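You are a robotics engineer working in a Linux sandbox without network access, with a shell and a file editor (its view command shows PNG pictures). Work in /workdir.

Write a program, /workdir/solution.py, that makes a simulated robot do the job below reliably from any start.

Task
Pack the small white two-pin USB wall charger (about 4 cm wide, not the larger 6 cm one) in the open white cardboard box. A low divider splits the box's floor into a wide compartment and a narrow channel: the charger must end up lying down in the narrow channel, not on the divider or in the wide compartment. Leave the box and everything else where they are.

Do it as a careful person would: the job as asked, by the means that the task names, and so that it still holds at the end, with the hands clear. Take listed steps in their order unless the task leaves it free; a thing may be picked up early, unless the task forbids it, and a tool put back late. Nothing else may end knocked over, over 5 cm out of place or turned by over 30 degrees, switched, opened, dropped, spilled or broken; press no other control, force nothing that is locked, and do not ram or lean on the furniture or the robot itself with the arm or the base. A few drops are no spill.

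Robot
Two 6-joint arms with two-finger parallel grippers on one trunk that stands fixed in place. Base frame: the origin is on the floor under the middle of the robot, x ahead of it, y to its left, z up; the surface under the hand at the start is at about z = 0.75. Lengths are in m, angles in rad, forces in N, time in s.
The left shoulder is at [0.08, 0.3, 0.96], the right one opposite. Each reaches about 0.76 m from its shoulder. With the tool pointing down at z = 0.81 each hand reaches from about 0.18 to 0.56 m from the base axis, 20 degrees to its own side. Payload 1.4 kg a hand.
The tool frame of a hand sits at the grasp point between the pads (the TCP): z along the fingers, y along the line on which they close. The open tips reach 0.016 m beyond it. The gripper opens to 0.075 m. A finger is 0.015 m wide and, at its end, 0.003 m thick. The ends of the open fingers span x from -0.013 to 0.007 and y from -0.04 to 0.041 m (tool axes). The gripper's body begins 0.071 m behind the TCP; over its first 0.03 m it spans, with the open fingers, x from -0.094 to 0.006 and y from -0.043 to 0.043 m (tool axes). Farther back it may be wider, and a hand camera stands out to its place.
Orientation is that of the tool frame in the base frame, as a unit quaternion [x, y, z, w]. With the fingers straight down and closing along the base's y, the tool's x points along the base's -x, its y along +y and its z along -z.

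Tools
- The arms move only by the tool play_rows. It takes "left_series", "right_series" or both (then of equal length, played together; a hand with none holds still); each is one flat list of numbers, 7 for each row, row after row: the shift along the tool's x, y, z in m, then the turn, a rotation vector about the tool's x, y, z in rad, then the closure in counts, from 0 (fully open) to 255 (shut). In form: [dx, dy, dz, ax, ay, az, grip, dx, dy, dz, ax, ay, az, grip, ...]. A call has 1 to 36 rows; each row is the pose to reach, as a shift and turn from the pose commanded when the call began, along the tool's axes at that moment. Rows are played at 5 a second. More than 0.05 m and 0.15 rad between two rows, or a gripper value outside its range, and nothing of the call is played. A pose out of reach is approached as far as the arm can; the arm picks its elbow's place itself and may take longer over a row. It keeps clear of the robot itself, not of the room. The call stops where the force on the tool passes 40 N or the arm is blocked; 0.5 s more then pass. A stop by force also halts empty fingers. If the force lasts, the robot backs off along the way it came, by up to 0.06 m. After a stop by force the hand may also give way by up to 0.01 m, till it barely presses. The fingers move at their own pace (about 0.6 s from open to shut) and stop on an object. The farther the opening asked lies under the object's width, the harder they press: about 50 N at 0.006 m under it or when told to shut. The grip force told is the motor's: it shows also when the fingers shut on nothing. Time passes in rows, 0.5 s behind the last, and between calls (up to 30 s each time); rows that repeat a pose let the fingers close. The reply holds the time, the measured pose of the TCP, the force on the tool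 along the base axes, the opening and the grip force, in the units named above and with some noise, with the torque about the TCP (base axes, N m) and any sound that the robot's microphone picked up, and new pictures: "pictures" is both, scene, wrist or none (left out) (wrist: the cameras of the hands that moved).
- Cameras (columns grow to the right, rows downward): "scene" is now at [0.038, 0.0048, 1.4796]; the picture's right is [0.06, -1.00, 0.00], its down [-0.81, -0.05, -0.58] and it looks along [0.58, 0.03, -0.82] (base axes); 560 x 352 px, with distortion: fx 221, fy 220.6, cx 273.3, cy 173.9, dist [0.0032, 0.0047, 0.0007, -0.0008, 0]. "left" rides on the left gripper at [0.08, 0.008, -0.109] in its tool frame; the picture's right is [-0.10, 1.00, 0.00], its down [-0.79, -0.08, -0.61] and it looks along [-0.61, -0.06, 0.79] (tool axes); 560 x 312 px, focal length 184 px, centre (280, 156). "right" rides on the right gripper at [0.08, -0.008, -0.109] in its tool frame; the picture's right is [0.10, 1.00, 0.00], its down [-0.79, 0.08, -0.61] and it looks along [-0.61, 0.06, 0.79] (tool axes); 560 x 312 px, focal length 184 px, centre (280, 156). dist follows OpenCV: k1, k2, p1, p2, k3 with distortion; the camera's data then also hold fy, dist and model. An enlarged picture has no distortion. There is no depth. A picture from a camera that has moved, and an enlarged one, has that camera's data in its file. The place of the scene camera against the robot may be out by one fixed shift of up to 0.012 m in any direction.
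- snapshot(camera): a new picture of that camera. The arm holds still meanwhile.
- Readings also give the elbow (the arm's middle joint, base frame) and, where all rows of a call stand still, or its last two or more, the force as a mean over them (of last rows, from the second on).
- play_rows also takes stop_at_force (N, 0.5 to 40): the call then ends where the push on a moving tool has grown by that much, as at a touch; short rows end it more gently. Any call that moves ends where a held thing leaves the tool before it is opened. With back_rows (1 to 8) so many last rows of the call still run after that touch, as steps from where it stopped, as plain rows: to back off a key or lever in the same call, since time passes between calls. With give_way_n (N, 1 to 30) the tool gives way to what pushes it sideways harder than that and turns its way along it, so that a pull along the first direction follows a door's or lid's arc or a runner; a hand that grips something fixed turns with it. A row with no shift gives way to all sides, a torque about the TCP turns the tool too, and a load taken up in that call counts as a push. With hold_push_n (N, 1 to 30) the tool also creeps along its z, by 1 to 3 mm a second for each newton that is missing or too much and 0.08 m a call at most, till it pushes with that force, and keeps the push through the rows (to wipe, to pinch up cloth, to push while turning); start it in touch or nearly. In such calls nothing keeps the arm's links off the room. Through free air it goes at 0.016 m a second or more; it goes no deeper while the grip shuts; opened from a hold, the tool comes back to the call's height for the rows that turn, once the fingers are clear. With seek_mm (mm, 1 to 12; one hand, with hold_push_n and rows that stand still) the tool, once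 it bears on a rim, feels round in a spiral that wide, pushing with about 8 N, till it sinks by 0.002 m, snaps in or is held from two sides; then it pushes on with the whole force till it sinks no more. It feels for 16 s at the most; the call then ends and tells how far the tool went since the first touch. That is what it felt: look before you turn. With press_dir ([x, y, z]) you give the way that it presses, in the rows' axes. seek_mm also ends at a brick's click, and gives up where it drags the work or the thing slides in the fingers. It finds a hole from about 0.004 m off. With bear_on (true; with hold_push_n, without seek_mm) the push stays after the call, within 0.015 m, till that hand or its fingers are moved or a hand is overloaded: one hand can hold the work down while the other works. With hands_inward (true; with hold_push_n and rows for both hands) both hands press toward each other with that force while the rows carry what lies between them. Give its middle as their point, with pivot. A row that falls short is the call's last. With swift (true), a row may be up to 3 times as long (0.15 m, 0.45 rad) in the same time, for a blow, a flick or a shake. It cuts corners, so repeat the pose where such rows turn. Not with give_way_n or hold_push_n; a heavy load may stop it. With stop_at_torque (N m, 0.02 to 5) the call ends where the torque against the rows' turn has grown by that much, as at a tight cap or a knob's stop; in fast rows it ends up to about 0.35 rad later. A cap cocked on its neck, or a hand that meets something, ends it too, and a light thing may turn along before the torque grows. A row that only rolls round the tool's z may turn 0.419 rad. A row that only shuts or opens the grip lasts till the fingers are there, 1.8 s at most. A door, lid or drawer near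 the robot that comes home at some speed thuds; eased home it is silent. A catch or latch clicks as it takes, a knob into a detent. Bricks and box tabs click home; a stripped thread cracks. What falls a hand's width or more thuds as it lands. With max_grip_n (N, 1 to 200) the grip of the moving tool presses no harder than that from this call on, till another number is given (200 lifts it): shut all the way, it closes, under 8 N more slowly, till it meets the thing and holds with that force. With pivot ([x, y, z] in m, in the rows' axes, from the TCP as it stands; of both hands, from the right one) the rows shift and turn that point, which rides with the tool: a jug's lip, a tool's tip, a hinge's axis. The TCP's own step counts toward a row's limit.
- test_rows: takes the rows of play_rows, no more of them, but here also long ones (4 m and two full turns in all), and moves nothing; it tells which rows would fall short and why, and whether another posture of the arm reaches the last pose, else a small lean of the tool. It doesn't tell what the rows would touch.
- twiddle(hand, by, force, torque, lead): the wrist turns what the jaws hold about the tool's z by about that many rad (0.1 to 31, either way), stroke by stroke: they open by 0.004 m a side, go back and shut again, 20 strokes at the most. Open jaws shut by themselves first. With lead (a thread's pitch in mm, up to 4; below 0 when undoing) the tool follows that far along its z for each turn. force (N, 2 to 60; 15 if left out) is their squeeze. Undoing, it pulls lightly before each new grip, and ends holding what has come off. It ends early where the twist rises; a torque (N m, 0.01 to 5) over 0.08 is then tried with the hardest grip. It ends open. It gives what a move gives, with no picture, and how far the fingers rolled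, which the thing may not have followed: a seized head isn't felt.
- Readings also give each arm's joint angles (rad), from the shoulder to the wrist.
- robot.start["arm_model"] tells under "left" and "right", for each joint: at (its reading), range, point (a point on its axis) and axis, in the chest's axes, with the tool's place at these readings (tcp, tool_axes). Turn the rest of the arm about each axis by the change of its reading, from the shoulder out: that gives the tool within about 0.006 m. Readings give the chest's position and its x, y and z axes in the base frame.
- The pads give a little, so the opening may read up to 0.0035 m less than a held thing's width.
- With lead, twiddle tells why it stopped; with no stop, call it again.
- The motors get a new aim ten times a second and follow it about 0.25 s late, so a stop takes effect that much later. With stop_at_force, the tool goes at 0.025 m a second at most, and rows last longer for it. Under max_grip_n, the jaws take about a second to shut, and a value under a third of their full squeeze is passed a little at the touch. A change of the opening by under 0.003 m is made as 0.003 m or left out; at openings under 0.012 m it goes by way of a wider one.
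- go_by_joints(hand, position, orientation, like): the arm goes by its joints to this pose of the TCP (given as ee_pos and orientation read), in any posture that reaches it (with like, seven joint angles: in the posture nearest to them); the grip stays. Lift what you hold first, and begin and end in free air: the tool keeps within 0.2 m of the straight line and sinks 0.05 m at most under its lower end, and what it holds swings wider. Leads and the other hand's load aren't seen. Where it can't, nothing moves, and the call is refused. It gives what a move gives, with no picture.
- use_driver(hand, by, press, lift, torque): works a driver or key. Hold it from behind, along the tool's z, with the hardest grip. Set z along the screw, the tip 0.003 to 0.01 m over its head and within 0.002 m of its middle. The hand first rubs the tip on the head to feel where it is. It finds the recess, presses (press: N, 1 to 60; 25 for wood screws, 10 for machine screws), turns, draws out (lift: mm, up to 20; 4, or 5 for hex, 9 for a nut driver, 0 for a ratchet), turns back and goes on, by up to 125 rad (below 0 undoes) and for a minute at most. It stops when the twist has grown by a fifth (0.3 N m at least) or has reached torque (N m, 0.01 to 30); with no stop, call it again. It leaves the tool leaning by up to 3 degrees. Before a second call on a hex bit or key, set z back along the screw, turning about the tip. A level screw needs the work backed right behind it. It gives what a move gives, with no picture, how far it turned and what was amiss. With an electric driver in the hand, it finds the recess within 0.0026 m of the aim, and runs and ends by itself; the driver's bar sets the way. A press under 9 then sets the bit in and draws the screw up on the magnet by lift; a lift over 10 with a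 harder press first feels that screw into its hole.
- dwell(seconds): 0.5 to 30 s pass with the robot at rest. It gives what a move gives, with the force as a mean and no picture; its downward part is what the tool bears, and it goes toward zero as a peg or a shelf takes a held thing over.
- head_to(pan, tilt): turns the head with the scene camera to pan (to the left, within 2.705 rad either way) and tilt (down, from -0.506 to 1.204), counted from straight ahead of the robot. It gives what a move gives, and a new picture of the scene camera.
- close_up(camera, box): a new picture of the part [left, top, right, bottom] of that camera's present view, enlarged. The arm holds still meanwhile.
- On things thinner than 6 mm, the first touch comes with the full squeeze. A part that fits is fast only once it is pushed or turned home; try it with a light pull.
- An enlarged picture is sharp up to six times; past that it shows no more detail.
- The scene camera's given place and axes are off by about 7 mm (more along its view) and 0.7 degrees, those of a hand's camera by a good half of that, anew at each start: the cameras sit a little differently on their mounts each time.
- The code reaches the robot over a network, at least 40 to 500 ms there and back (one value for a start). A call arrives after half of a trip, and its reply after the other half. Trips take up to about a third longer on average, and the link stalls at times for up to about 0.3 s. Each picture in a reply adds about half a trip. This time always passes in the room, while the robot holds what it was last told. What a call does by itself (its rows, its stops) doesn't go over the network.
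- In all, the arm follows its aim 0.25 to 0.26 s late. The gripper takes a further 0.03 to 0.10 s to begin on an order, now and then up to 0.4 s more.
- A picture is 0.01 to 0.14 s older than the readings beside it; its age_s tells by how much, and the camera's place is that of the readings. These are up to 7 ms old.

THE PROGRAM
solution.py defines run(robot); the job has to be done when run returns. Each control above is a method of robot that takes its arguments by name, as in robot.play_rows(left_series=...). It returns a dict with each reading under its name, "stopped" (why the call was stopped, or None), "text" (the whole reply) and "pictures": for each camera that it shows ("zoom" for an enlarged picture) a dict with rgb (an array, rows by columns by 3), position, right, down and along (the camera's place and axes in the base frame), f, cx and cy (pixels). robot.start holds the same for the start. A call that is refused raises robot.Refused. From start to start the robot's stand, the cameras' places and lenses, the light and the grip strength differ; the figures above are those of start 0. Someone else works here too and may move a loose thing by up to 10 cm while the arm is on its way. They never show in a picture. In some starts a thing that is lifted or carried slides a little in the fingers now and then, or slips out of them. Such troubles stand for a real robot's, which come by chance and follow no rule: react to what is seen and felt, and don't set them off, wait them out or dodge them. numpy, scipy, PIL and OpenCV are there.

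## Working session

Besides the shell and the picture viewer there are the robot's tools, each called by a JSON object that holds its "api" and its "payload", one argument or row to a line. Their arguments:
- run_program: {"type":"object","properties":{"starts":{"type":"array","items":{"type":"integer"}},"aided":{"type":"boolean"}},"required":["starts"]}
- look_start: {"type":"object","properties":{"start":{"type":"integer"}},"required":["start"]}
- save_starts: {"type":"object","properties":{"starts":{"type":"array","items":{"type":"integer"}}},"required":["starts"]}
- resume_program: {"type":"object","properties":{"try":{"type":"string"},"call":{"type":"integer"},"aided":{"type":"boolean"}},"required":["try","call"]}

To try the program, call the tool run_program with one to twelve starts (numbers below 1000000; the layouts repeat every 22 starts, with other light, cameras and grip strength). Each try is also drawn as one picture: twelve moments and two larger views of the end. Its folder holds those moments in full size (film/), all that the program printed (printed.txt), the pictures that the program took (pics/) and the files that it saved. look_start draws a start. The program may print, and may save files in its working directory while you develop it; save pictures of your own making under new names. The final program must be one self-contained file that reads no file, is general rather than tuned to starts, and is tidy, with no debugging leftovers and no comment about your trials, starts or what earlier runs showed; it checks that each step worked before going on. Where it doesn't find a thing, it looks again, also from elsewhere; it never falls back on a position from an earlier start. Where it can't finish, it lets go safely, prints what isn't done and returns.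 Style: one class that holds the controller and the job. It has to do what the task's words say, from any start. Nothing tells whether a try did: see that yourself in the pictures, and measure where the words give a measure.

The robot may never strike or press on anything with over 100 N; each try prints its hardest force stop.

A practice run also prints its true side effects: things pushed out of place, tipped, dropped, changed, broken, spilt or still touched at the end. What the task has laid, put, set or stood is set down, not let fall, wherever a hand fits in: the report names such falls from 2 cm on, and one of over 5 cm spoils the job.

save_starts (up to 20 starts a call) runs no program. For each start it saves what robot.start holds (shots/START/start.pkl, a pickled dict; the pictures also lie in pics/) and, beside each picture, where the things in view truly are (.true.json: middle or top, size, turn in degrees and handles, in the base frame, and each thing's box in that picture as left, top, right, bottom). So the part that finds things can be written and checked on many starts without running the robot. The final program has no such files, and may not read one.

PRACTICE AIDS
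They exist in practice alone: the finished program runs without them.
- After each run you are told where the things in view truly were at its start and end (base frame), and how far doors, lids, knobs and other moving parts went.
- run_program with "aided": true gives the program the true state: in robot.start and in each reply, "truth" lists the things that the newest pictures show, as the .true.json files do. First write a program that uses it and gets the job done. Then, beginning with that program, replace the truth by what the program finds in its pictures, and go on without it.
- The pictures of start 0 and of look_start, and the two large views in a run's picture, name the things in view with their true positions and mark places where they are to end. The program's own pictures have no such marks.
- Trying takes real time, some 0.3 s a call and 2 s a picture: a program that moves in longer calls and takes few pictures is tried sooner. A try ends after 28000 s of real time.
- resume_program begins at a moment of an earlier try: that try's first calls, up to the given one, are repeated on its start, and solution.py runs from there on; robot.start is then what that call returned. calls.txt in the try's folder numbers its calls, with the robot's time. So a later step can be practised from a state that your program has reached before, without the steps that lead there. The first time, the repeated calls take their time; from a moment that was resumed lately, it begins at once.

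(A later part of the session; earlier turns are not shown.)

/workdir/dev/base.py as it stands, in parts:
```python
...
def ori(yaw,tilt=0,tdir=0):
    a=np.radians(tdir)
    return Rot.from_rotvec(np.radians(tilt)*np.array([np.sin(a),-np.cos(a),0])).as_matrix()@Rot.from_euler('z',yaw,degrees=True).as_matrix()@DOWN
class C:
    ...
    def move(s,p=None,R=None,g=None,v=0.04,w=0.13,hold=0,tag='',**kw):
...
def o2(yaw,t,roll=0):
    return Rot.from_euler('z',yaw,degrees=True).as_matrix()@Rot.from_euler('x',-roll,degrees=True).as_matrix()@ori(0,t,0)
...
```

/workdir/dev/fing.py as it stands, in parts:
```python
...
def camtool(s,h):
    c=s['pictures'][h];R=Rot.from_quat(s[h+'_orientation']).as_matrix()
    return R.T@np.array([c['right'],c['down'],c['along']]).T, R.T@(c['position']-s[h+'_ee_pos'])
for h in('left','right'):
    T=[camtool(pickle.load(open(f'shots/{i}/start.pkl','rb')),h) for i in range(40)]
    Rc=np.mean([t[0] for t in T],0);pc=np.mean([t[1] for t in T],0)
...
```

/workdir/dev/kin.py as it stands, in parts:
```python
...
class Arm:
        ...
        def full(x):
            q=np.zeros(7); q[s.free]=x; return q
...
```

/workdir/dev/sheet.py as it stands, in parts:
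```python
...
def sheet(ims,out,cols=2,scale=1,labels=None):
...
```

```bash
cd /workdir && cat > dev/vis.py <<'EOF'
import itertools

import cv2
import numpy as np
from scipy.spatial.transform import Rotation

TABLE_Z = 0.75

# The box, in its own frame: x along the channel, y toward the channel's side, z up from the table.
BOX_X, BOX_Y, BOX_TOP, WALL, FLOOR = 0.117, 0.157, 0.150, 0.0048, 0.003
IN_X, IN_Y = BOX_X - WALL, BOX_Y - WALL
DIVIDER_Y, CHANNEL_Y, RECESS_X, INSERT_TOP = 0.0434, (0.0795, 0.119), (-0.0233, 0.0362), 0.0245
BOX_PARTS = np.array([
    [[-BOX_X, -BOX_Y, 0], [-IN_X, BOX_Y, BOX_TOP]],
    [[IN_X, -BOX_Y, 0], [BOX_X, BOX_Y, BOX_TOP]],
    [[-BOX_X, -BOX_Y, 0], [BOX_X, -IN_Y, BOX_TOP]],
    [[-BOX_X, IN_Y, 0], [BOX_X, BOX_Y, BOX_TOP]],
    [[-IN_X, DIVIDER_Y, FLOOR], [IN_X, CHANNEL_Y[0], INSERT_TOP]],
    [[-IN_X, CHANNEL_Y[1], FLOOR], [RECESS_X[0], 0.1505, INSERT_TOP]],
    [[RECESS_X[1], CHANNEL_Y[1], FLOOR], [IN_X, 0.1505, INSERT_TOP]],
    [[-IN_X, -IN_Y, FLOOR], [IN_X, -0.1084, 0.0205]],
])

# The charger, in its own frame: origin in the middle of the body, x toward the pins, z across its thickness.
BODY = np.array([0.0215, 0.019, 0.0115])
ROUNDING, PIN_Y, PIN_RADIUS, PIN_LENGTH = 0.0045, 0.0095, 0.002, 0.018


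def pose(rotation=None, position=(0, 0, 0)):
    matrix = np.eye(4)
    if rotation is not None:
        matrix[:3, :3] = rotation
    matrix[:3, 3] = position
    return matrix


def turn(axis, degrees):
    return Rotation.from_euler(axis, degrees, degrees=True).as_matrix()


def apply(matrix, points):
    return np.asarray(points) @ matrix[:3, :3].T + matrix[:3, 3]


def nudged(matrix, step):
    """The pose turned about its own origin by step[:3] and shifted by step[3:], both in outer axes."""
    return pose(Rotation.from_rotvec(step[:3]).as_matrix() @ matrix[:3, :3], matrix[:3, 3] + step[3:])


def difference(a, b):
    """The step that nudges pose b into pose a."""
    return np.r_[Rotation.from_matrix(a[:3, :3] @ b[:3, :3].T).as_rotvec(), a[:3, 3] - b[:3, 3]]


def spread(degrees, metres):
    return np.r_[np.radians(degrees) * np.ones(3), np.asarray(metres) * np.ones(3)]


def make_view(picture):
    rgb, fx, fy = picture["rgb"], picture["f"], picture.get("fy", picture["f"])
    if "dist" in picture:
        lens = np.array([[fx, 0, picture["cx"]], [0, fy, picture["cy"]], [0, 0, 1]])
        rgb = cv2.undistort(rgb, lens, np.asarray(picture["dist"], float))
    axes = np.column_stack([picture["right"], picture["down"], picture["along"]])
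    log = np.log(rgb.astype(np.float32) + 10)
    return {"rgb": rgb, "f": np.array([fx, fy]), "c": np.array([picture["cx"], picture["cy"]]) - 0.5,
            "pose": pose(Rotation.from_matrix(axes).as_matrix(), picture["position"]),
            "tones": np.dstack([log.mean(2), log[..., 2] - log[..., 0]]),
            "hidden": np.zeros(rgb.shape[:2], np.uint8)}


def project(view, points):
    local = (np.asarray(points) - view["pose"][:3, 3]) @ view["pose"][:3, :3]
    return local[..., :2] / np.maximum(local[..., 2:], 0.005) * view["f"] + view["c"]


def in_sight(view, pixels, border=3):
    height, width = view["hidden"].shape
    inside = np.all((pixels >= border) & (pixels <= [width - 1 - border, height - 1 - border]), axis=-1)
    cells = np.clip(np.rint(pixels), 0, [width - 1, height - 1]).astype(int)
    return inside & (view["hidden"][cells[..., 1], cells[..., 0]] == 0)


def paint(mask, view, place, solids, grow=0):
    for solid in solids:
        hull = cv2.convexHull(np.rint(project(view, apply(place, solid))).astype(np.int32))
        cv2.fillConvexPoly(mask, hull, 1)
        if grow:
            cv2.polylines(mask, [hull], True, 1, 2 * grow)
    return mask


def charger_solids(BODY=BODY, ROUNDING=ROUNDING, PIN_Y=PIN_Y, PIN_RADIUS=PIN_RADIUS, PIN_LENGTH=PIN_LENGTH):
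    octant = np.array([d for d in itertools.product(range(4), repeat=3) if sum(d) == 3], float)
    corner = BODY - ROUNDING + ROUNDING * octant / np.linalg.norm(octant, axis=1, keepdims=True)
    body = np.vstack([corner * signs for signs in itertools.product((-1, 1), repeat=3)])
    rings = [(BODY[0], 1), (BODY[0] + PIN_LENGTH - 0.001, 1), (BODY[0] + PIN_LENGTH, 0.5)]
    pin = np.array([[x, k * PIN_RADIUS * np.cos(a), k * PIN_RADIUS * np.sin(a)]
                    for x, k in rings for a in np.arange(12) * np.pi / 6])
    return [body, pin + [0, PIN_Y, 0], pin - [0, PIN_Y, 0]]


def silhouette(view, place, solids, spacing=3.0):
    """Points and directions, in the thing's frame, along the outline of a union of convex solids."""
    flat = [project(view, apply(place, solid)).astype(np.float32) for solid in solids]
    orders = [cv2.convexHull(pixels, returnPoints=False)[:, 0] for pixels in flat]
    points, directions = [], []
    for k, (solid, order) in enumerate(zip(solids, orders)):
        loop = np.r_[order, order[0]]
        run = np.r_[0, np.cumsum(np.linalg.norm(np.diff(flat[k][loop], axis=0), axis=1))]
        at = np.interp(np.arange(0.5, run[-1], max(spacing, run[-1] / 300)), run, np.arange(len(loop)))
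        side = np.minimum(at.astype(int), len(order) - 1)
        along = solid[loop[side + 1]] - solid[loop[side]]
        found = solid[loop[side]] + along * (at - side)[:, None]
        free = [all(j == k or cv2.pointPolygonTest(flat[j][orders[j]], tuple(pixel), True) < -1
                    for j in range(len(solids))) for pixel in project(view, apply(place, found))]
        points.append(found[free])
        directions.append(along[free] / np.linalg.norm(along[free], axis=1, keepdims=True))
    points = np.vstack(points)
    return points, np.vstack(directions), np.zeros(len(points), bool)


def box_lines():
    """The box's edges as (start, end, is a dark inner crease)."""
    lines = []
    for x, y, z, crease in ((BOX_X, BOX_Y, 0, False), (IN_X, IN_Y, FLOOR, True)):
        ring = [(x, y), (-x, y), (-x, -y), (x, -y)]
        for a, b in zip(ring, ring[1:] + ring[:1]):
            lines += [((*a, z), (*b, z), crease), ((*a, z), (*a, BOX_TOP), crease)]
            if not crease:
                lines.append(((*a, BOX_TOP), (*b, BOX_TOP), False))
    for (x0, y0, z0), (x1, y1, z1) in BOX_PARTS[4:]:
        ring = [(x0, y0), (x1, y0), (x1, y1), (x0, y1)]
        for a, b in zip(ring, ring[1:] + ring[:1]):
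            lines.append(((*a, z1), (*b, z1), False))
            if abs(a[0] + b[0]) / 2 < IN_X - 0.003 and abs(a[1] + b[1]) / 2 < IN_Y - 0.003:
                lines.append(((*a, z0), (*b, z0), True))
            if abs(a[0]) < IN_X - 0.003 and abs(a[1]) < IN_Y - 0.003:
                lines.append(((*a, z0), (*a, z1), False))
    lines.append(((RECESS_X[0], CHANNEL_Y[1], FLOOR), (RECESS_X[1], CHANNEL_Y[1], FLOOR), True))
    return lines


def behind_box(eye, points):
    """Which points a part of the box hides from the eye (all in the box's frame)."""
    ray = (points - eye)[:, None, None, :]
    parts = BOX_PARTS + np.array([[0.0007], [-0.0007]]) - np.array([[0, 0, 0.004], [0, 0, 0]])
    cuts = (parts - eye) / np.where(np.abs(ray) < 1e-9, 1e-9, ray)
    enter, leave = cuts.min(2).max(-1), cuts.max(2).min(-1)
    return ((enter < leave) & (enter < 1) & (leave > 0)).any(1)


def box_outline(view, place, spacing=5.0):
    eye = apply(np.linalg.inv(place), view["pose"][:3, 3])
    points, directions, creases = [], [], []
    for start, end, crease in box_lines():
        dense = np.linspace(start, end, 120)
        pixels = project(view, apply(place, dense))
        run = np.r_[0, np.cumsum(np.linalg.norm(np.diff(pixels, axis=0), axis=1))]
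        keep = np.r_[False, np.diff(run // spacing) > 0] & (run < run[-1] - 3) & in_sight(view, pixels)
        along = np.subtract(end, start)
        points.append(dense[keep])
        directions.append(np.tile(along / np.linalg.norm(along), (keep.sum(), 1)))
        creases.append(np.full(keep.sum(), crease))
    points = np.vstack(points)
    seen = ~behind_box(eye, points)
    return points[seen], np.vstack(directions)[seen], np.concatenate(creases)[seen]


BINS = 12


def edge_maps(view):
    """For each direction, how clearly an edge runs that way at each pixel (0 to 1)."""
    if "edges" not in view:
        grid = np.mgrid[-7:8, -7:8][::-1]
        strength = []
        for angle in np.arange(BINS) * np.pi / BINS:
            across = grid[0] * np.cos(angle) + grid[1] * np.sin(angle)
            along = grid[1] * np.cos(angle) - grid[0] * np.sin(angle)
            fine, wide = (across * np.exp(-across ** 2 / (2 * s ** 2) - along ** 2 / 14) for s in (0.9, 2.4))
            kernel = fine / (fine * across).sum() - wide / (wide * across).sum()
            strength.append(np.linalg.norm(cv2.filter2D(view["tones"], -1, kernel.astype(np.float32)), axis=2))
        strength = np.array(strength)
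        noise = max(np.median(strength), 0.001)
        strength = np.maximum(strength - 0.5 * strength.max(0) - 0.7 * noise, 0)
        view["edges"] = strength / (strength + 1.5 * noise)
    return view["edges"]


def visible_outline(view, outline, place):
    points, directions, creases = outline(view, place)
    pixels = project(view, apply(place, points))
    along = project(view, apply(place, points + 1e-4 * directions)) - pixels
    normals = np.column_stack([-along[:, 1], along[:, 0]]) / np.maximum(np.linalg.norm(along, axis=1), 1e-9)[:, None]
    seen = in_sight(view, pixels)
    return points[seen], pixels[seen], normals[seen], creases[seen]


def search_pose(view, outline, guess, sigma, count=1500):
    """Annealed random search round the guess for the pose whose outline lies best on the picture's edges."""
    random = np.random.default_rng(0)
    steps = random.normal(size=(2 * count, 6)) * sigma
    best = np.zeros(6)
    points, pixels, _, _ = visible_outline(view, outline, guess)
    if len(points) < 12:
        return guess
    reach = max(np.median(np.linalg.norm(project(view, apply(nudged(guess, step), points)) - pixels, axis=1))
                for step in np.diag(sigma))
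    height, width = view["hidden"].shape
    for blur in np.geomspace(np.clip(reach / 3, 1.5, 8), 1.0, 8):
        points, _, normals, _ = visible_outline(view, outline, nudged(guess, best))
        if len(points) < 12:
            break
        some = random.permutation(len(points))[:160]
        bins = np.rint(np.arctan2(normals[some, 1], normals[some, 0]) / np.pi * BINS).astype(int) % BINS
        maps = np.array([cv2.GaussianBlur(m, (0, 0), blur) for m in edge_maps(view)])
        maps[:, view["hidden"] > 0] = maps[:, [0, -1], :] = maps[:, :, [0, -1]] = 2 * maps.mean()
        arms = points[some] @ guess[:3, :3].T
        moved = arms @ Rotation.from_rotvec(steps[:, :3]).as_matrix().transpose(0, 2, 1)
        cells = np.rint(project(view, moved + (guess[:3, 3] + steps[:, 3:])[:, None]))
        cells = np.clip(cells, 0, [width - 1, height - 1]).astype(int)
        score = maps[bins, cells[..., 1], cells[..., 0]].mean(1) * np.exp(-0.006 * ((steps / sigma) ** 2).sum(1))
        elite = steps[np.argsort(-score)[:count // 25]]
        best = elite[0]
        a, b, c = random.integers(len(elite), size=(3, count))
        steps = elite[a] + 0.45 * (elite[b] - elite[c]) + random.normal(size=(count, 6)) * sigma * 0.02 * blur
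        steps[:len(elite)] = elite
    return nudged(guess, best)


def edge_offsets(view, pixels, normals, creases, reach):
    """How far along each normal the nearest clear edge lies, and how clear it is (0 to 1)."""
    across = np.arange(-reach - 3, reach + 3.1, 0.5)
    tangents = np.column_stack([normals[:, 1], -normals[:, 0]])
    profile = 0
    for slide in (-2, -1, 0, 1, 2):
        grid = ((pixels + slide * tangents)[:, None] + across[:, None] * normals[:, None]).astype(np.float32)
        profile = profile + cv2.remap(view["tones"], grid[..., 0], grid[..., 1], cv2.INTER_LINEAR,
                                      borderMode=cv2.BORDER_REPLICATE) / 5
    step = np.linalg.norm(profile[:, 8:-4] - profile[:, 4:-8] - (profile[:, 12:] - profile[:, :-12]) / 3, axis=2)
    valley = (profile[:, 9:-3, 0] + profile[:, 3:-9, 0]) / 2 - profile[:, 6:-6, 0]
    strength = np.where(creases[:, None], np.maximum(1.5 * valley, 0.6 * step), step)
    across = across[6:-6]
    peak = np.zeros(strength.shape, bool)
    peak[:, 1:-1] = (strength[:, 1:-1] >= strength[:, :-2]) & (strength[:, 1:-1] > strength[:, 2:])
    rows = np.arange(len(pixels))
    pick = np.clip((peak * np.sqrt(strength) * np.exp(-(across / reach) ** 2)).argmax(1), 1, len(across) - 2)
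    before, top, after = (strength[rows, pick + k] for k in (-1, 0, 1))
    fraction = np.clip((after - before) / np.maximum(4 * top - 2 * before - 2 * after, 1e-6), -0.5, 0.5)
    return across[pick] + 0.5 * fraction, peak[rows, pick] * top ** 2 / (top ** 2 + 0.025 ** 2)


def refine_pose(view, outline, place, guess, sigma, reaches=(4, 4, 3, 3, 2, 2)):
    """Least-squares fit of the outline to nearby edges. Gives the pose and the share of the outline on an edge."""
    for reach in reaches:
        points, pixels, normals, creases = visible_outline(view, outline, place)
        if len(points) < 12:
            return place, 0.0
        offsets, clear = edge_offsets(view, pixels, normals, creases, reach)
        slopes = np.column_stack([((project(view, apply(nudged(place, step), points)) - pixels) * normals).sum(1)
                                  for step in np.eye(6) * 1e-5]) / 1e-5
        step = np.zeros(6)
        for _ in range(4):
            weights = 0.25 * clear / (1 + ((offsets - slopes @ step) / (0.3 * reach)) ** 2)
            step = np.linalg.solve(slopes.T @ (slopes * weights[:, None]) + np.diag(sigma ** -2.0),
                                   slopes.T @ (weights * offsets) - difference(place, guess) / sigma ** 2)
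        place = nudged(place, step)
    _, pixels, normals, creases = visible_outline(view, outline, place)
    if len(pixels) < 12:
        return place, 0.0
    offsets, clear = edge_offsets(view, pixels, normals, creases, 6)
    return place, float(np.mean((np.abs(offsets) < 1.5) & (clear > 0.4)))


def fit_pose(view, outline, guess, sigma):
    return refine_pose(view, outline, search_pose(view, outline, guess, sigma), guess, sigma)


def draw(view, items, scale=1, gain=1.3):
    im = cv2.resize(np.clip(view["rgb"][..., ::-1] * gain, 0, 255).astype(np.uint8), None, fx=scale, fy=scale, interpolation=cv2.INTER_CUBIC)
    for outline, place, col in items:
        for p in visible_outline(view, outline, place)[1]:
            cv2.circle(im, tuple(int(round(x)) for x in ((p + .5) * scale - .5) * 8), 7, col, -1, cv2.LINE_AA, 3)
    return im
EOF
cat > dev/t_box.py <<'EOF'
import sys,pickle,time; sys.path.insert(0,'dev')
from vis import *; from sheet import sheet
np.set_printoptions(precision=1,suppress=True,linewidth=200)
B=pose(turn('z',-3),[.562,-.1,.75]);ims=[];lab=[]
for r in('004','005'):
  for tag,o in pickle.load(open(f'runs/{r}_start2/log.pkl','rb')):
    if 'right' in o.get('pictures',{}) and (tag.startswith(('over','in')) or tag in('start','pre0')):
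        v=make_view(o['pictures']['right']);w=o['right_width']/2
        T=pose(Rotation.from_quat(o['right_orientation']).as_matrix(),o['right_ee_pos'])
        f=np.array([[.007,w,.018],[-.004,w,.018],[.007,w+.023,-.047],[.007,w+.023,-.07],[-.09,w,-.06],[-.09,w+.023,-.07]])
        paint(v['hidden'],v,T,[f,f*[1,-1,1],np.array(list(itertools.product((-.094,.007),(-.045,.045),(-.057,-.1))))],9)
        C=v['pose'];loc=np.linalg.inv(C)@B
        # pivot at camera
        out=lambda view,place:(lambda X,D,K:(apply(loc,X),D@loc[:3,:3].T,K))(*box_outline(view,place@loc))
        t=time.time();P,q=fit_pose(v,out,C,spread(3,.008));Bs=P@loc
        Ct=B@np.linalg.inv(Bs)@C;d=difference(Ct,C);dt=difference(B@np.linalg.inv(Bs)@T,T)
        print(tag,round(q,2),round(time.time()-t,2),np.degrees(d[:3]),d[3:]*1000,'tcp',dt[3:]*1000,'toolrot',np.degrees(T[:3,:3].T@d[:3]),T[:3,:3].T@dt[3:]*1000)
        ims.append(draw(v,[(box_outline,Bs,(0,0,255))]));lab.append(tag)
sheet(ims,'pics/a.png',3,1,lab)
EOF
python3 dev/t_box.py
```

```text
start 0.99 0.54 [ 0.6 -1.4  1.6] [-3.2 -0.8  4.1] tcp [-0.8  2.8  6.2] toolrot [-0.6 -1.4 -1.6] [ 0.8  2.7 -6.2]
overch 0.86 0.46 [ 0.2 -0.8  1.6] [-0.8  2.3  3.2] tcp [-0.   5.2  4.5] toolrot [-0.4 -0.6 -1.7] [-0.6  5.7 -3.9]
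overch2 1.0 0.43 [ 0.3 -1.2  1.7] [-2.6  2.5 -0.9] tcp [-0.7  5.5  0.8] toolrot [-0.3 -1.2 -1.7] [ 0.7  5.5 -0.8]
overch3 0.94 0.43 [ 0.1 -0.2  1.2] [1.3 5.6 2.5] tcp [0.  5.7 2.6] toolrot [ 0.2 -0.1 -1.2] [-5.7  0.1 -2.7]
overbox 0.99 0.51 [-0.9 -1.4  1.7] [-3.2 -1.4  2.9] tcp [-2.9  1.3  5.3] toolrot [-0.  -0.9 -2.2] [ 0.2  2.8 -5.5]
overbox2 0.92 0.5 [-2.2 -1.4  0.8] [-6.7  4.1  2.2] tcp [-6.8  5.5  4.3] toolrot [ 0.9 -0.9 -2.4] [ 2.5  7.1 -6.2]
overbox3 0.98 0.49 [-0.1 -1.7  1.5] [-2.2 -2.1  3.5] tcp [-2.9 -1.1  4.7] toolrot [ 1.2 -0.9 -1.8] [-0.5  0.3 -5.6]
overbox4 0.99 0.49 [-0.2 -1.5  2.1] [-5.   5.3  6.1] tcp [-4.4  4.   5.2] toolrot [ 1.1  0.4 -2.3] [-5.2 -2.4 -5.5]
overbox6 0.96 0.49 [ 0.2 -1.6  2. ] [-2.2 -0.4  3.6] tcp [-3.5  1.   4.8] toolrot [ 1.1 -1.  -2.1] [-2.   1.6 -5.4]
start 0.99 0.48 [ 0.6 -1.4  1.6] [-3.2 -0.8  4.1] tcp [-0.8  2.8  6.2] toolrot [-0.6 -1.4 -1.6] [ 0.8  2.7 -6.2]
pre0 0.95 0.42 [ 0.8 -2.8  0.4] [-2.   1.7  3.4] tcp [-1.2  2.1  4.9] toolrot [ 2.  -0.9 -2. ] [-4.7  1.2 -2.5]
over 0.89 0.48 [-0.3 -2.7  1.3] [-2.3 -0.4  5.6] tcp [-3.5 -0.4  5.5] toolrot [ 1.3 -0.3 -2.7] [-3.7  1.5 -5.2]
in1 0.96 0.49 [ 0.1 -2.7  1.6] [ 0.2 -3.5  4.2] tcp [-1.7 -3.3  4.7] toolrot [ 1.2 -0.6 -2.9] [-0.6  0.4 -5.9]
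in2 0.83 0.49 [ 1.3 -3.   1. ] [-3.2 -2.1 -0.4] tcp [-3.5 -1.2  2.8] toolrot [ 1.9 -1.6 -2.4] [-0.9  2.9 -3.5]
```

View /workdir/pics/a.png

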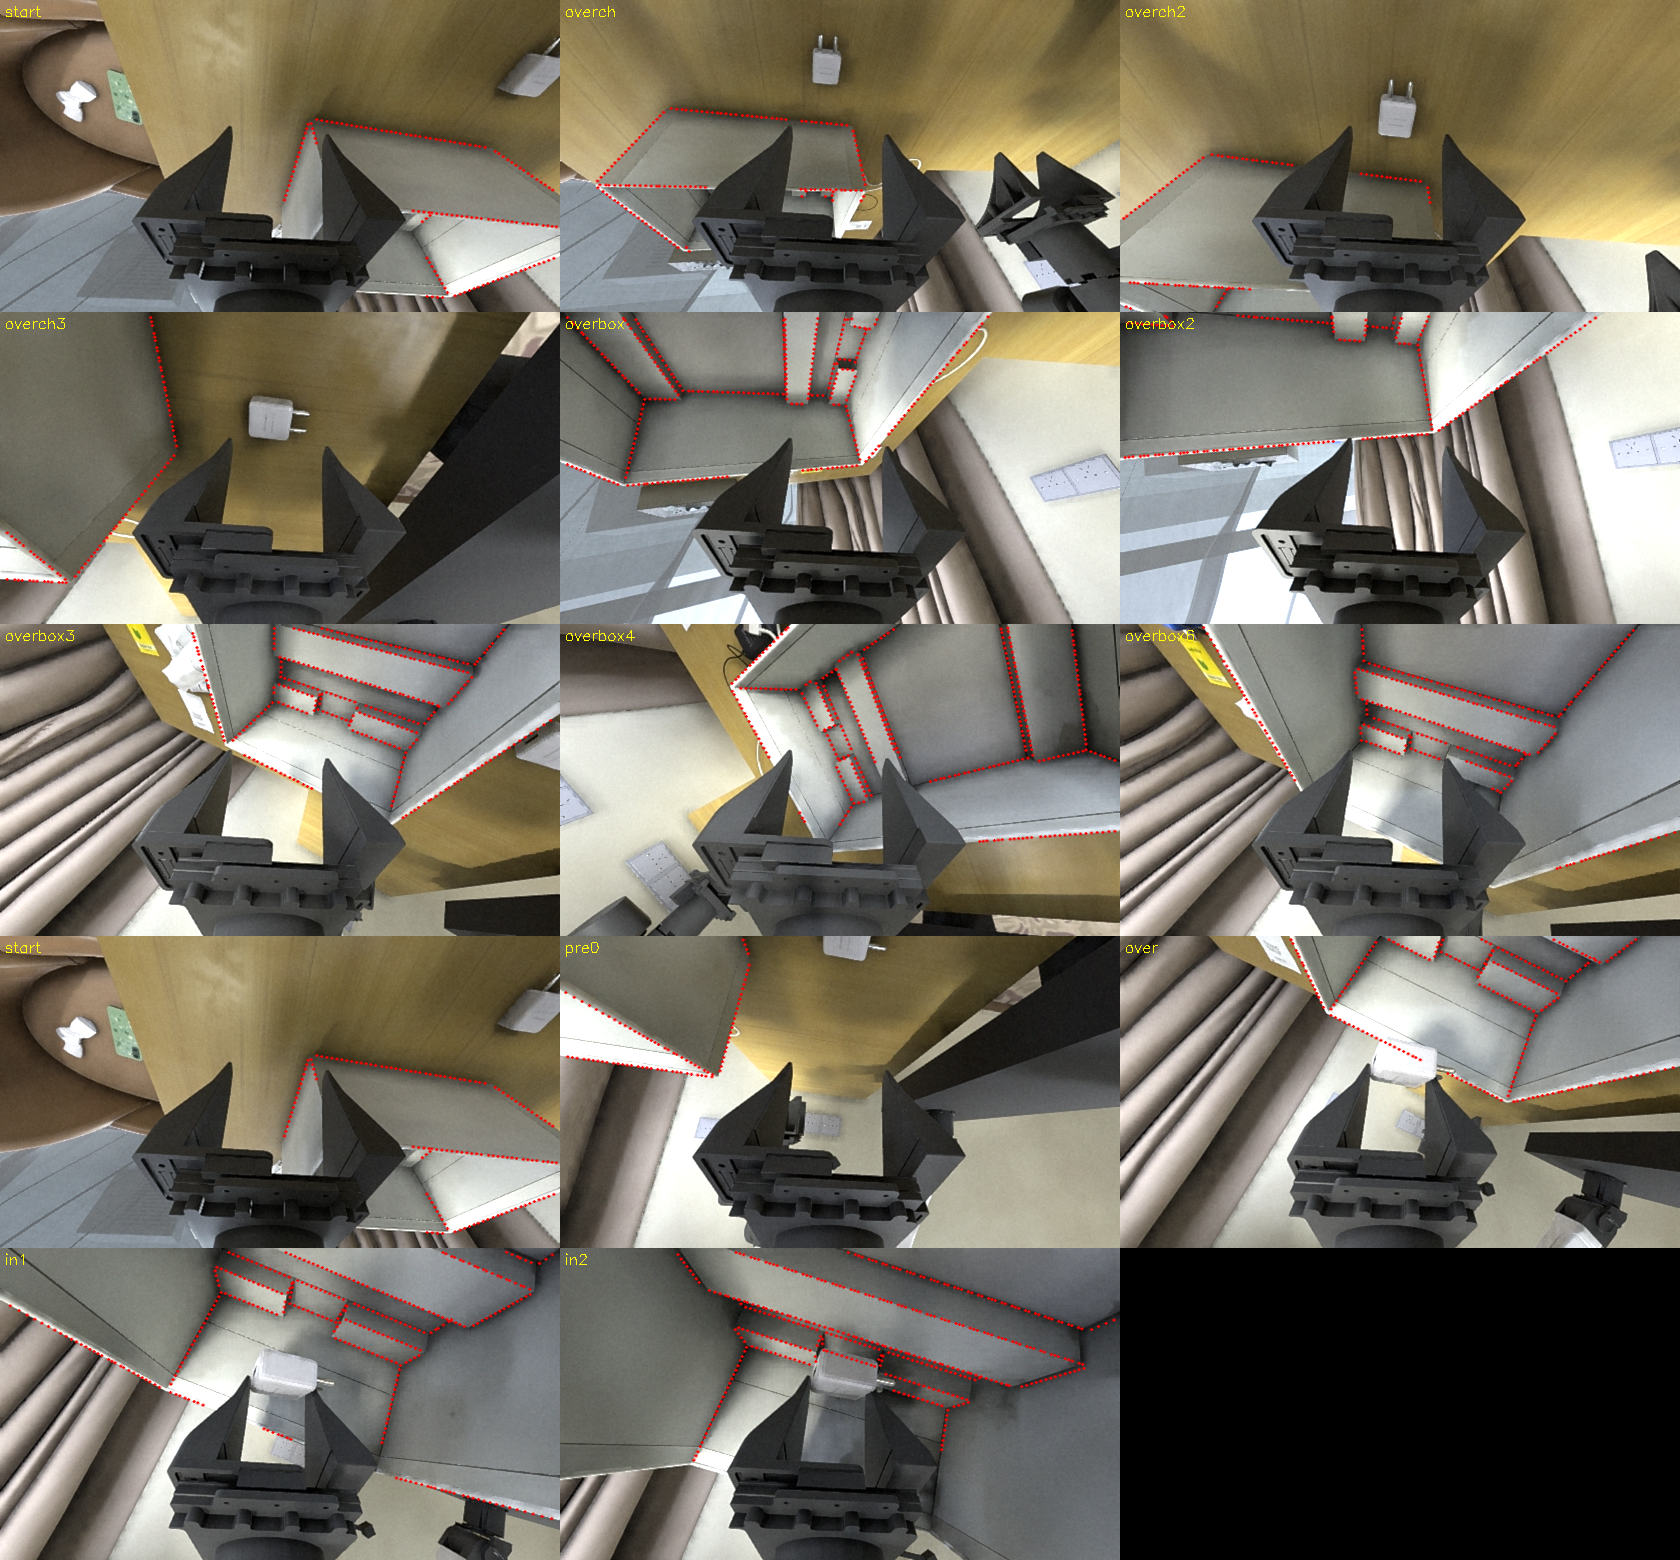

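```bash
cd /workdir
cat > dev/t_fing.py <<'EOF'
import sys,pickle,time; sys.path.insert(0,'dev')
from vis import *; from sheet import sheet
from scipy.optimize import least_squares
from scipy.sparse import lil_matrix
np.set_printoptions(precision=2,suppress=True,linewidth=200)
# chain: back edge far, back edge mid, tip back inner, tip front inner, tip front outer, bend1, bend2, base
def chain(m):
    zt,xb,zb2,zb3,th,y1,z1,y2,z2,z3,yb=m
    return np.array([[-.035,yb,zb3],[-.014,yb*.33,zb2],[xb,0,zt],[.007,0,zt],[.007,th,zt],[.007,y1,z1],[.007,y2,z2],[.007,y2,z3]])
m=np.array([.016,-.004,.006,-.015,.002,.007,-.008,.023,-.047,-.055,0]);m0=m.copy()
N=[12,5,5,2,10,22,4]
seg=np.concatenate([np.full(n,k) for k,n in enumerate(N)]);fr=np.concatenate([(np.arange(n)+.5)/n for n in N])
def pts(m,w):
    c=chain(m)+[0,w/2,0];D=(c[seg+1]-c[seg]);X=c[seg]+D*fr[:,None];D/=np.linalg.norm(D,axis=1,keepdims=True)
    return np.vstack([X,X*[1,-1,1]]),np.vstack([D,D*[1,-1,1]]),np.zeros(2*len(X),bool)
V=[]
def add(o,key,h,grp,st):
    v=make_view(o['pictures'][key]);T=pose(Rotation.from_quat(st[h+'_orientation']).as_matrix(),st[h+'_ee_pos'])
    C=np.linalg.inv(T)@v['pose'];v['pose']=np.eye(4);V.append(dict(v=v,loc=np.linalg.inv(C),w=st[h+'_width'],g=grp))
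for i in range(40):
    s=pickle.load(open(f'shots/{i}/start.pkl','rb'));add(s,'left','left',2*i,s);add(s,'right','right',2*i+1,s)
for tag,o in pickle.load(open('runs/005_start2/log.pkl','rb')):
    if 'right_width' in o: st=o
    if tag in('x+','pre1','pre2','close'): add(o,'right','right',5,st)
    if tag in('zpre','zpre3'): add(o,'zoom','right',5,st)
sig=spread(.3,[.003,.003,.005]);P=[None]*80
def out(e): return lambda view,place:(lambda X,D,K:(apply(e['loc'],X),D@e['loc'][:3,:3].T,K))(*pts(m,e['w']))
for e in V[:80]:
    P[e['g']],e['q']=fit_pose(e['v'],out(e),np.eye(4),sig); del e['v']['edges']
print(np.array([e['q'] for e in V[:80]]))
x=np.r_[m,np.concatenate([difference(p,np.eye(4)) for p in P])];n=len(m)
for it in range(4):
    obs=[]
    for e in V:
        pl=nudged(np.eye(4),x[n+6*e['g']:][:6])@e['loc'];X,D,K=pts(x[:n],e['w']);px=project(e['v'],apply(pl,X));a=project(e['v'],apply(pl,X+1e-4*D))-px
        nr=np.c_[-a[:,1],a[:,0]];nr/=np.linalg.norm(nr,axis=1,keepdims=True);off,cl=edge_offsets(e['v'],px,nr,K,(4 if it<2 else 2)*(2 if e['v']['f'][0]>300 else 1))
        obs.append((px+nr*off[:,None],nr,(cl>.8)*in_sight(e['v'],px)))
    def res(x):
        r=[w*((project(e['v'],apply(nudged(np.eye(4),x[n+6*e['g']:][:6])@e['loc'],pts(x[:n],e['w'])[0]))-p)*nr).sum(1) for e,(p,nr,w) in zip(V,obs)]
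        r=np.concatenate(r);return np.r_[r/np.sqrt(1+r*r)**.5/.5,x[n:]/np.tile(sig,80),(x[:n]-m0)/.005]
    S=lil_matrix((len(res(x)),len(x)));S[:,:n]=1;k=2*len(seg)
    for j,e in enumerate(V):S[j*k:j*k+k,n+6*e['g']:n+6*e['g']+6]=1
    for j in range(480):S[len(V)*k+j,n+j]=1
    s=least_squares(res,x,jac_sparsity=S,x_scale=1e-3,max_nfev=15);x=s.x;print(x[:n]*1000,np.sqrt(np.mean(s.fun**2)))
d=x[n:].reshape(-1,6)*[57.3,57.3,57.3,1e3,1e3,1e3];print(d[::2].mean(0),d[1::2].mean(0),d.std(0),np.abs(d).max(0),d[5]);m=x[:n]
print(np.sqrt((s.fun[:len(V)*k].reshape(len(V),-1)**2).mean(1)))
sheet([draw(e['v'],[(out(e),nudged(np.eye(4),x[n+6*e['g']:][:6]),(0,0,255))],gain=2) for e in (V[1],V[81],V[-2],V[-1])],'pics/a.png',2,1.4)
EOF
python3 dev/t_fing.py
```

```text
[0.97 0.93 0.93 0.93 0.95 0.94 0.93 0.95 0.95 0.92 0.92 0.88 0.93 0.94 0.93 0.89 0.86 0.92 0.94 0.94 0.94 0.93 0.94 0.89 0.97 0.93 0.93 0.88 0.94 0.88 0.93 0.9  0.93 0.9  0.93 0.93 0.94 0.91 0.92
 0.93 0.92 0.88 0.93 0.94 0.92 0.93 0.93 0.89 0.93 0.9  0.96 0.91 0.97 0.96 0.93 0.91 0.94 0.92 0.96 0.89 0.95 0.9  0.95 0.94 0.94 0.92 0.88 0.93 0.93 0.93 0.94 0.91 0.95 0.91 0.93 0.93 0.94 0.92
 0.9  0.93]
[ 14.02  -3.99   4.43 -21.34   2.47   7.33 -12.51  23.24 -50.51 -69.56   0.86] 0.6034218581117045
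[ 13.87  -3.75   5.05 -21.72   2.46   7.3  -12.66  23.38 -50.98 -52.57   1.06] 0.5569460107620055
[  14.68   -3.58    5.48  -21.85    2.47    7.27  -11.93   23.13  -50.05 -106.36    0.9 ] 0.4987525391865449
[ 13.88  -3.56   5.08 -21.65   2.46   7.31 -12.65  23.32 -50.74 -55.28   1.09] 0.4601601374879118
[-0.07  0.01  0.07  0.    0.65  1.22] [ 0.01 -0.06 -0.08 -1.62  0.69  1.4 ] [0.21 0.18 0.23 2.54 2.47 4.71] [ 0.43  0.48  0.59  9.09  7.04 11.35] [ 0.38  0.27 -0.   -2.68 -2.57  4.8 ]
[0.42 0.24 0.35 0.35 0.36 0.52 0.32 0.32 0.41 0.4  0.46 0.41 0.38 0.32 0.35 0.55 0.3  0.24 0.43 0.34 0.29 0.4  0.29 0.35 0.37 0.3  0.45 0.54 0.31 0.41 0.36 0.35 0.39 0.45 0.44 0.38 0.28 0.4  0.37
 0.37 0.62 0.37 0.3  0.22 0.31 0.41 0.32 0.4  0.3  0.4  0.36 0.34 0.35 0.45 0.25 0.24 0.26 0.24 0.42 0.51 0.52 0.39 0.25 0.36 0.27 0.46 0.37 0.36 0.37 0.42 0.34 0.41 0.41 0.48 0.35 0.37 0.43 0.46
 0.29 0.28 0.38 0.75 0.82 0.71 0.93 1.24 0.91]
```

View /workdir/pics/a.png

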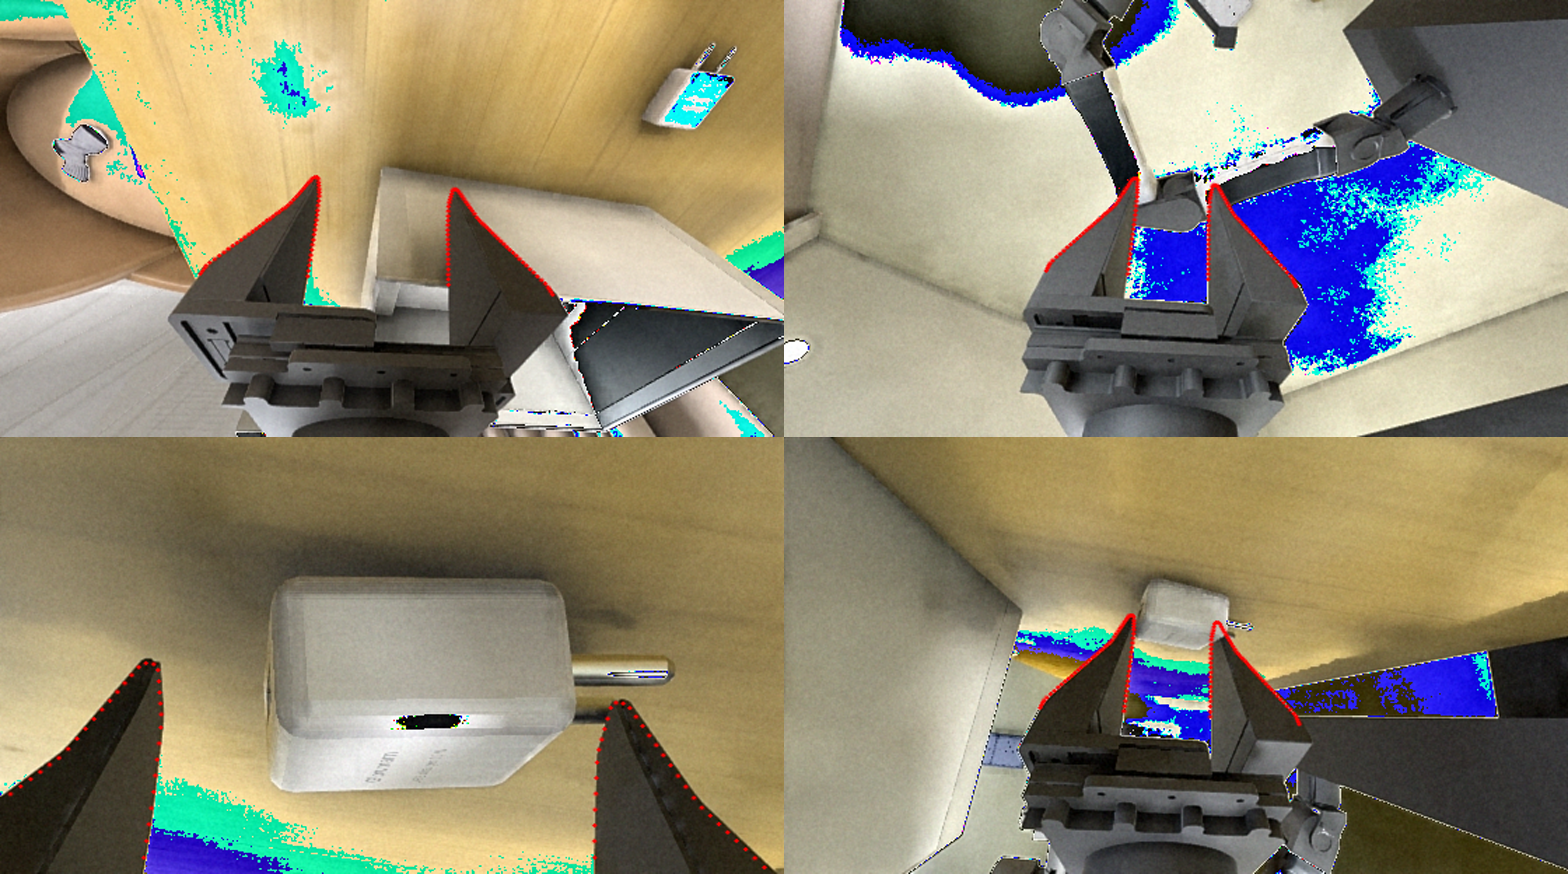

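```bash
cd /workdir && python3 - <<'EOF'
s=open('dev/vis.py').read()
s=s.replace('''        profile = profile + cv2.remap(view["tones"], grid[..., 0], grid[..., 1], cv2.INTER_LINEAR,
                                      borderMode=cv2.BORDER_REPLICATE) / 5
''','''        profile = profile + cv2.remap(view["levels"], grid[..., 0], grid[..., 1], cv2.INTER_LINEAR,
                                      borderMode=cv2.BORDER_REPLICATE)
    profile = profile / profile.mean(1, keepdims=True)
    profile = np.dstack([profile.mean(2), profile[..., 2] - profile[..., 0]])
''')
s=s.replace('''    log = np.log(rgb.astype(np.float32) + 10)
    return {"rgb": rgb,''','''    levels = rgb.astype(np.float32) + 10
    log = np.log(levels)
    return {"rgb": rgb, "levels": levels,''')
s=s.replace('view["rgb"][..., ::-1] * gain','view["rgb"][..., ::-1] * float(gain)')
open('dev/vis.py','w').write(s)
s=open('dev/t_fing.py').read()
s=s.replace("N=[12,5,5,2,10,22,4]","N=[12,5,5,2,10,22]")
open('dev/t_fing.py','w').write(s)
EOF
python3 dev/t_fing.py | sed -n '7,8p;11p'
cat > dev/t_ch.py <<'EOF'
import sys,pickle,time; sys.path.insert(0,'dev')
from vis import *; from sheet import sheet
from scipy.optimize import least_squares
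np.set_printoptions(precision=2,suppress=True,linewidth=200)
V=[]
for r,tags in(('004',('zch',)),('005',('zpre','zpre3','zclose','zlift','zin2'))):
  for tag,o in pickle.load(open(f'runs/{r}_start2/log.pkl','rb')):
    if 'right_width' in o: st=o
    if tag in tags:
        v=make_view(o['pictures']['zoom']);t=[x for x in o['truth'] if x['name'].startswith('small')][0]
        G=pose(turn('z',t['yaw']-90)@turn('y',90-t['tilt']),t['centre'])@pose(None,[-.009,0,0])
        if r=='005':
            w=st['right_width']/2;T=pose(Rotation.from_quat(st['right_orientation']).as_matrix(),st['right_ee_pos'])
            v['pose']=v['pose']@np.linalg.inv(nudged(np.eye(4),np.array([.0066,.0047,0,-.0027,-.0026,.0048])))
            f=np.array([[.007,w,.015],[-.004,w,.015],[.007,w+.003,.015],[.007,w+.023,-.047],[.007,w+.023,-.07],[-.09,w,-.06],[-.09,w+.023,-.07]])
            paint(v['hidden'],v,T,[f,f*[1,-1,1]],4)
        V.append(dict(v=v,G=G,tag=tag))
m=np.array([.0215,.019,.0115,.0045,.0095,.002,.018])
sol=lambda m:charger_solids(m[:3],*m[3:])
S=sol(m);out=lambda v,p:silhouette(v,p,S)
for e in V:
    t=time.time();e['P'],q=fit_pose(e['v'],out,e['G'],spread(4 if e['tag']!='zch' else 1,.007));print(e['tag'],q,difference(e['P'],e['G'])*[57.3,57.3,57.3,1e3,1e3,1e3],time.time()-t)
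n=len(m);x=np.r_[m,np.concatenate([difference(e['P'],e['G']) for e in V])]
for it in range(3):
    obs=[];S=sol(x[:n])
    for j,e in enumerate(V):
        X,px,nr,K=visible_outline(e['v'],out,nudged(e['G'],x[n+6*j:][:6]));off,cl=edge_offsets(e['v'],px,nr,K,4);obs.append((px+nr*off[:,None])[cl>.7])
    def res(x):
        r=[];S=sol(x[:n])
        for j,e in enumerate(V):
            d=[]
            for s in S:
                p=project(e['v'],apply(nudged(e['G'],x[n+6*j:][:6]),s));h=p[cv2.convexHull(p.astype(np.float32),returnPoints=False)[:,0]]
                t=np.roll(h,-1,0)-h;nn=np.c_[t[:,1],-t[:,0]]/np.linalg.norm(t,axis=1)[:,None];d.append(((obs[j][:,None]-h)*nn).sum(2).max(1))
            r.append(np.min(d,0))
        r=np.concatenate(r);return np.r_[r/(1+r*r)**.25,(2*x[1]-.038)/1e-4,(2*x[2]-.023)/1e-4,(2*x[0]+x[6]-.061)/1e-4,x[n:n+2]/.003]
    s=least_squares(res,x,x_scale=1e-3,diff_step=None,max_nfev=20);x=s.x;print(x[:n]*1000,np.sqrt(np.mean(s.fun**2)))
print(x[n:].reshape(-1,6)*[57.3,57.3,57.3,1e3,1e3,1e3]);S=sol(x[:n])
sheet([draw(e['v'],[(out,nudged(e['G'],x[n+6*j:][:6]),(0,0,255))],gain=1.8) for j,e in enumerate(V)],'pics/a.png',3,1)
EOF
python3 dev/t_ch.py
```

```text
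[ 14.14  -3.57   5.28 -21.64   2.61   7.41 -12.27  25.19 -55.03 -55.     1.02] 0.43600437829948857
[-0.07  0.03  0.06 -0.02  0.7   1.3 ] [-0.01 -0.06 -0.08 -1.62  0.7   1.47] [0.2  0.16 0.23 2.55 2.5  4.71] [ 0.46  0.41  0.57  8.92  7.14 11.34] [ 0.39  0.31  0.03 -2.75 -2.57  4.95]
 0.29 0.29 0.4  0.76 0.76 0.65 1.06 1.52 0.88]
zch 0.85 [ 0.06  0.04  0.13 -3.93 10.27  3.78] 0.4484398365020752
zpre 0.835 [ 2.54  1.94 -2.66 -1.4  -1.68 -1.18] 0.4442884922027588
zpre3 0.8534798534798534 [ 1.95  3.06 -0.59 -0.64  0.6  -1.53] 0.4648408889770508
zclose 0.8860759493670886 [ 1.78  2.06 -2.04 -0.9  -0.03 -2.18] 0.46865367889404297
zlift 0.8376068376068376 [ 0.66  2.39 -1.78 -0.29  0.08 -1.2 ] 0.4766085147857666
zin2 0.8809523809523809 [ 2.89  2.17 -1.69 -1.46 -0.46 -2.18] 0.42021942138671875
[21.42 19.06 11.46  4.03  9.67  1.92 18.11] 0.4903825517850657
[21.41 19.07 11.47  3.9   9.84  1.86 18.12] 0.510482412940766
[21.43 19.06 11.46  3.91  9.99  1.76 18.1 ] 0.5134809682297302
[[ 0.02  0.03  0.42 -2.16 10.34 -0.37]
 [ 1.68  1.95 -2.25 -1.42 -0.87 -1.62]
 [ 1.37  2.73 -1.03 -0.59  0.97 -1.61]
 [ 1.2   2.13 -1.74 -0.89  0.59 -2.39]
 [ 0.08  2.31 -1.67 -0.31  0.68 -1.42]
 [ 2.61  1.76 -1.91 -1.37  0.52 -2.57]]
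```

View /workdir/pics/a.png

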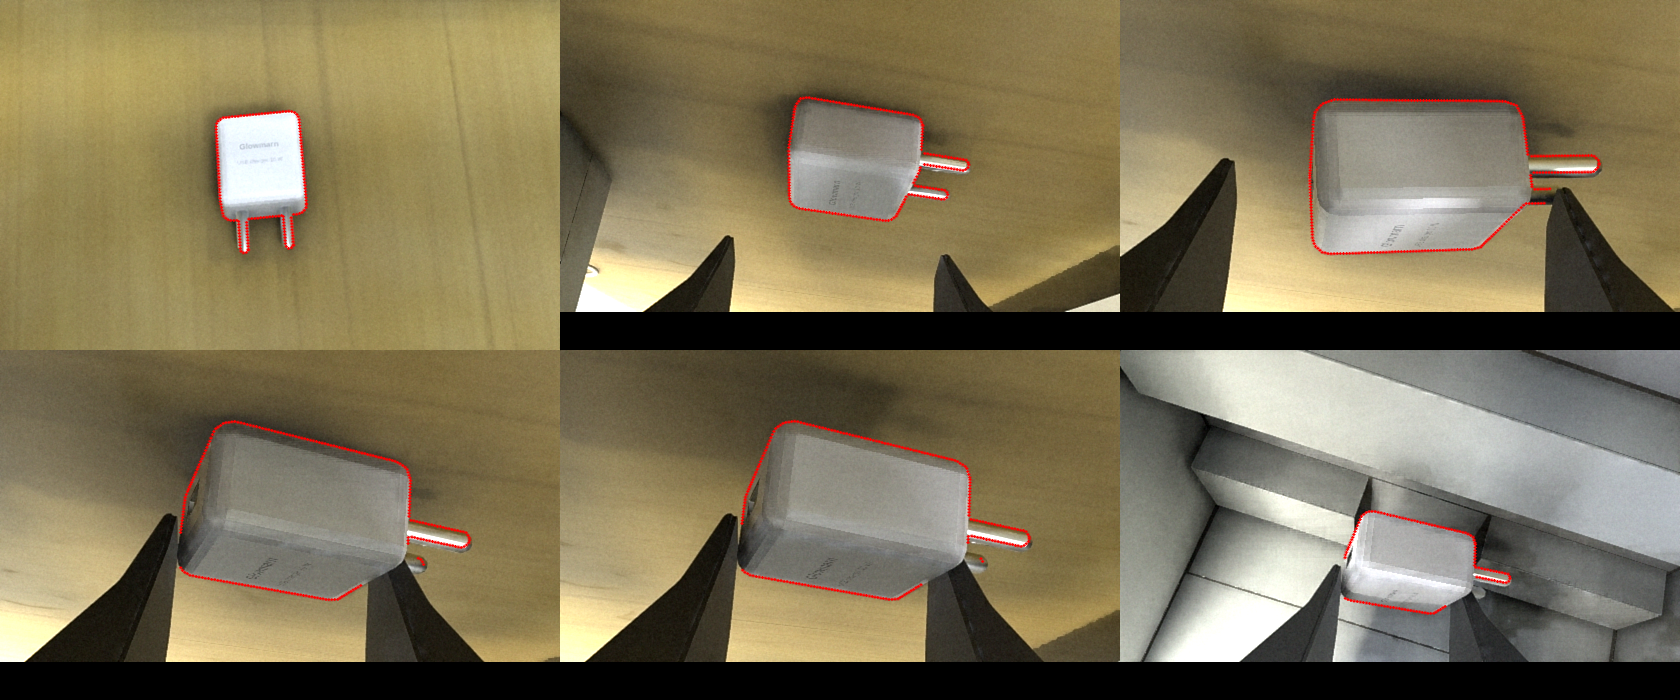

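```bash
cd /workdir
cat dev/base.py > solution.py; cat >> solution.py <<'EOF'
def run(robot):
    c=C(robot);rec=[]
    def mv(*a,**k):
        o=c.move(*a,**k);rec.append((c.p.copy(),c.R.copy(),o))
    try:
        mv([.32,-.30,.96],ori(0,15,0),tag='up')
        mv([.33,0,.90],o2(90,40))
        mv([.33,0,.84])
        c.o=robot.dwell(seconds=1);rec.append((c.p.copy(),c.R.copy(),c.o))
        for ax,s,n in((2,-1,3),(2,1,6),(2,-1,6),(1,1,4),(1,-1,4),(0,1,4),(0,-1,4)):
            for k in range(n):
                d=np.zeros(3);d[ax]=s*.003;mv(c.p+d)
    finally: pickle.dump((robot.start,rec),open('rec.pkl','wb'))
    print('\n'*60+' '*3000)
EOF
sed -i 's/^        print(tag,/        0 and print(tag,/; /\*3000/d' solution.py
```

```text
(no output)
```

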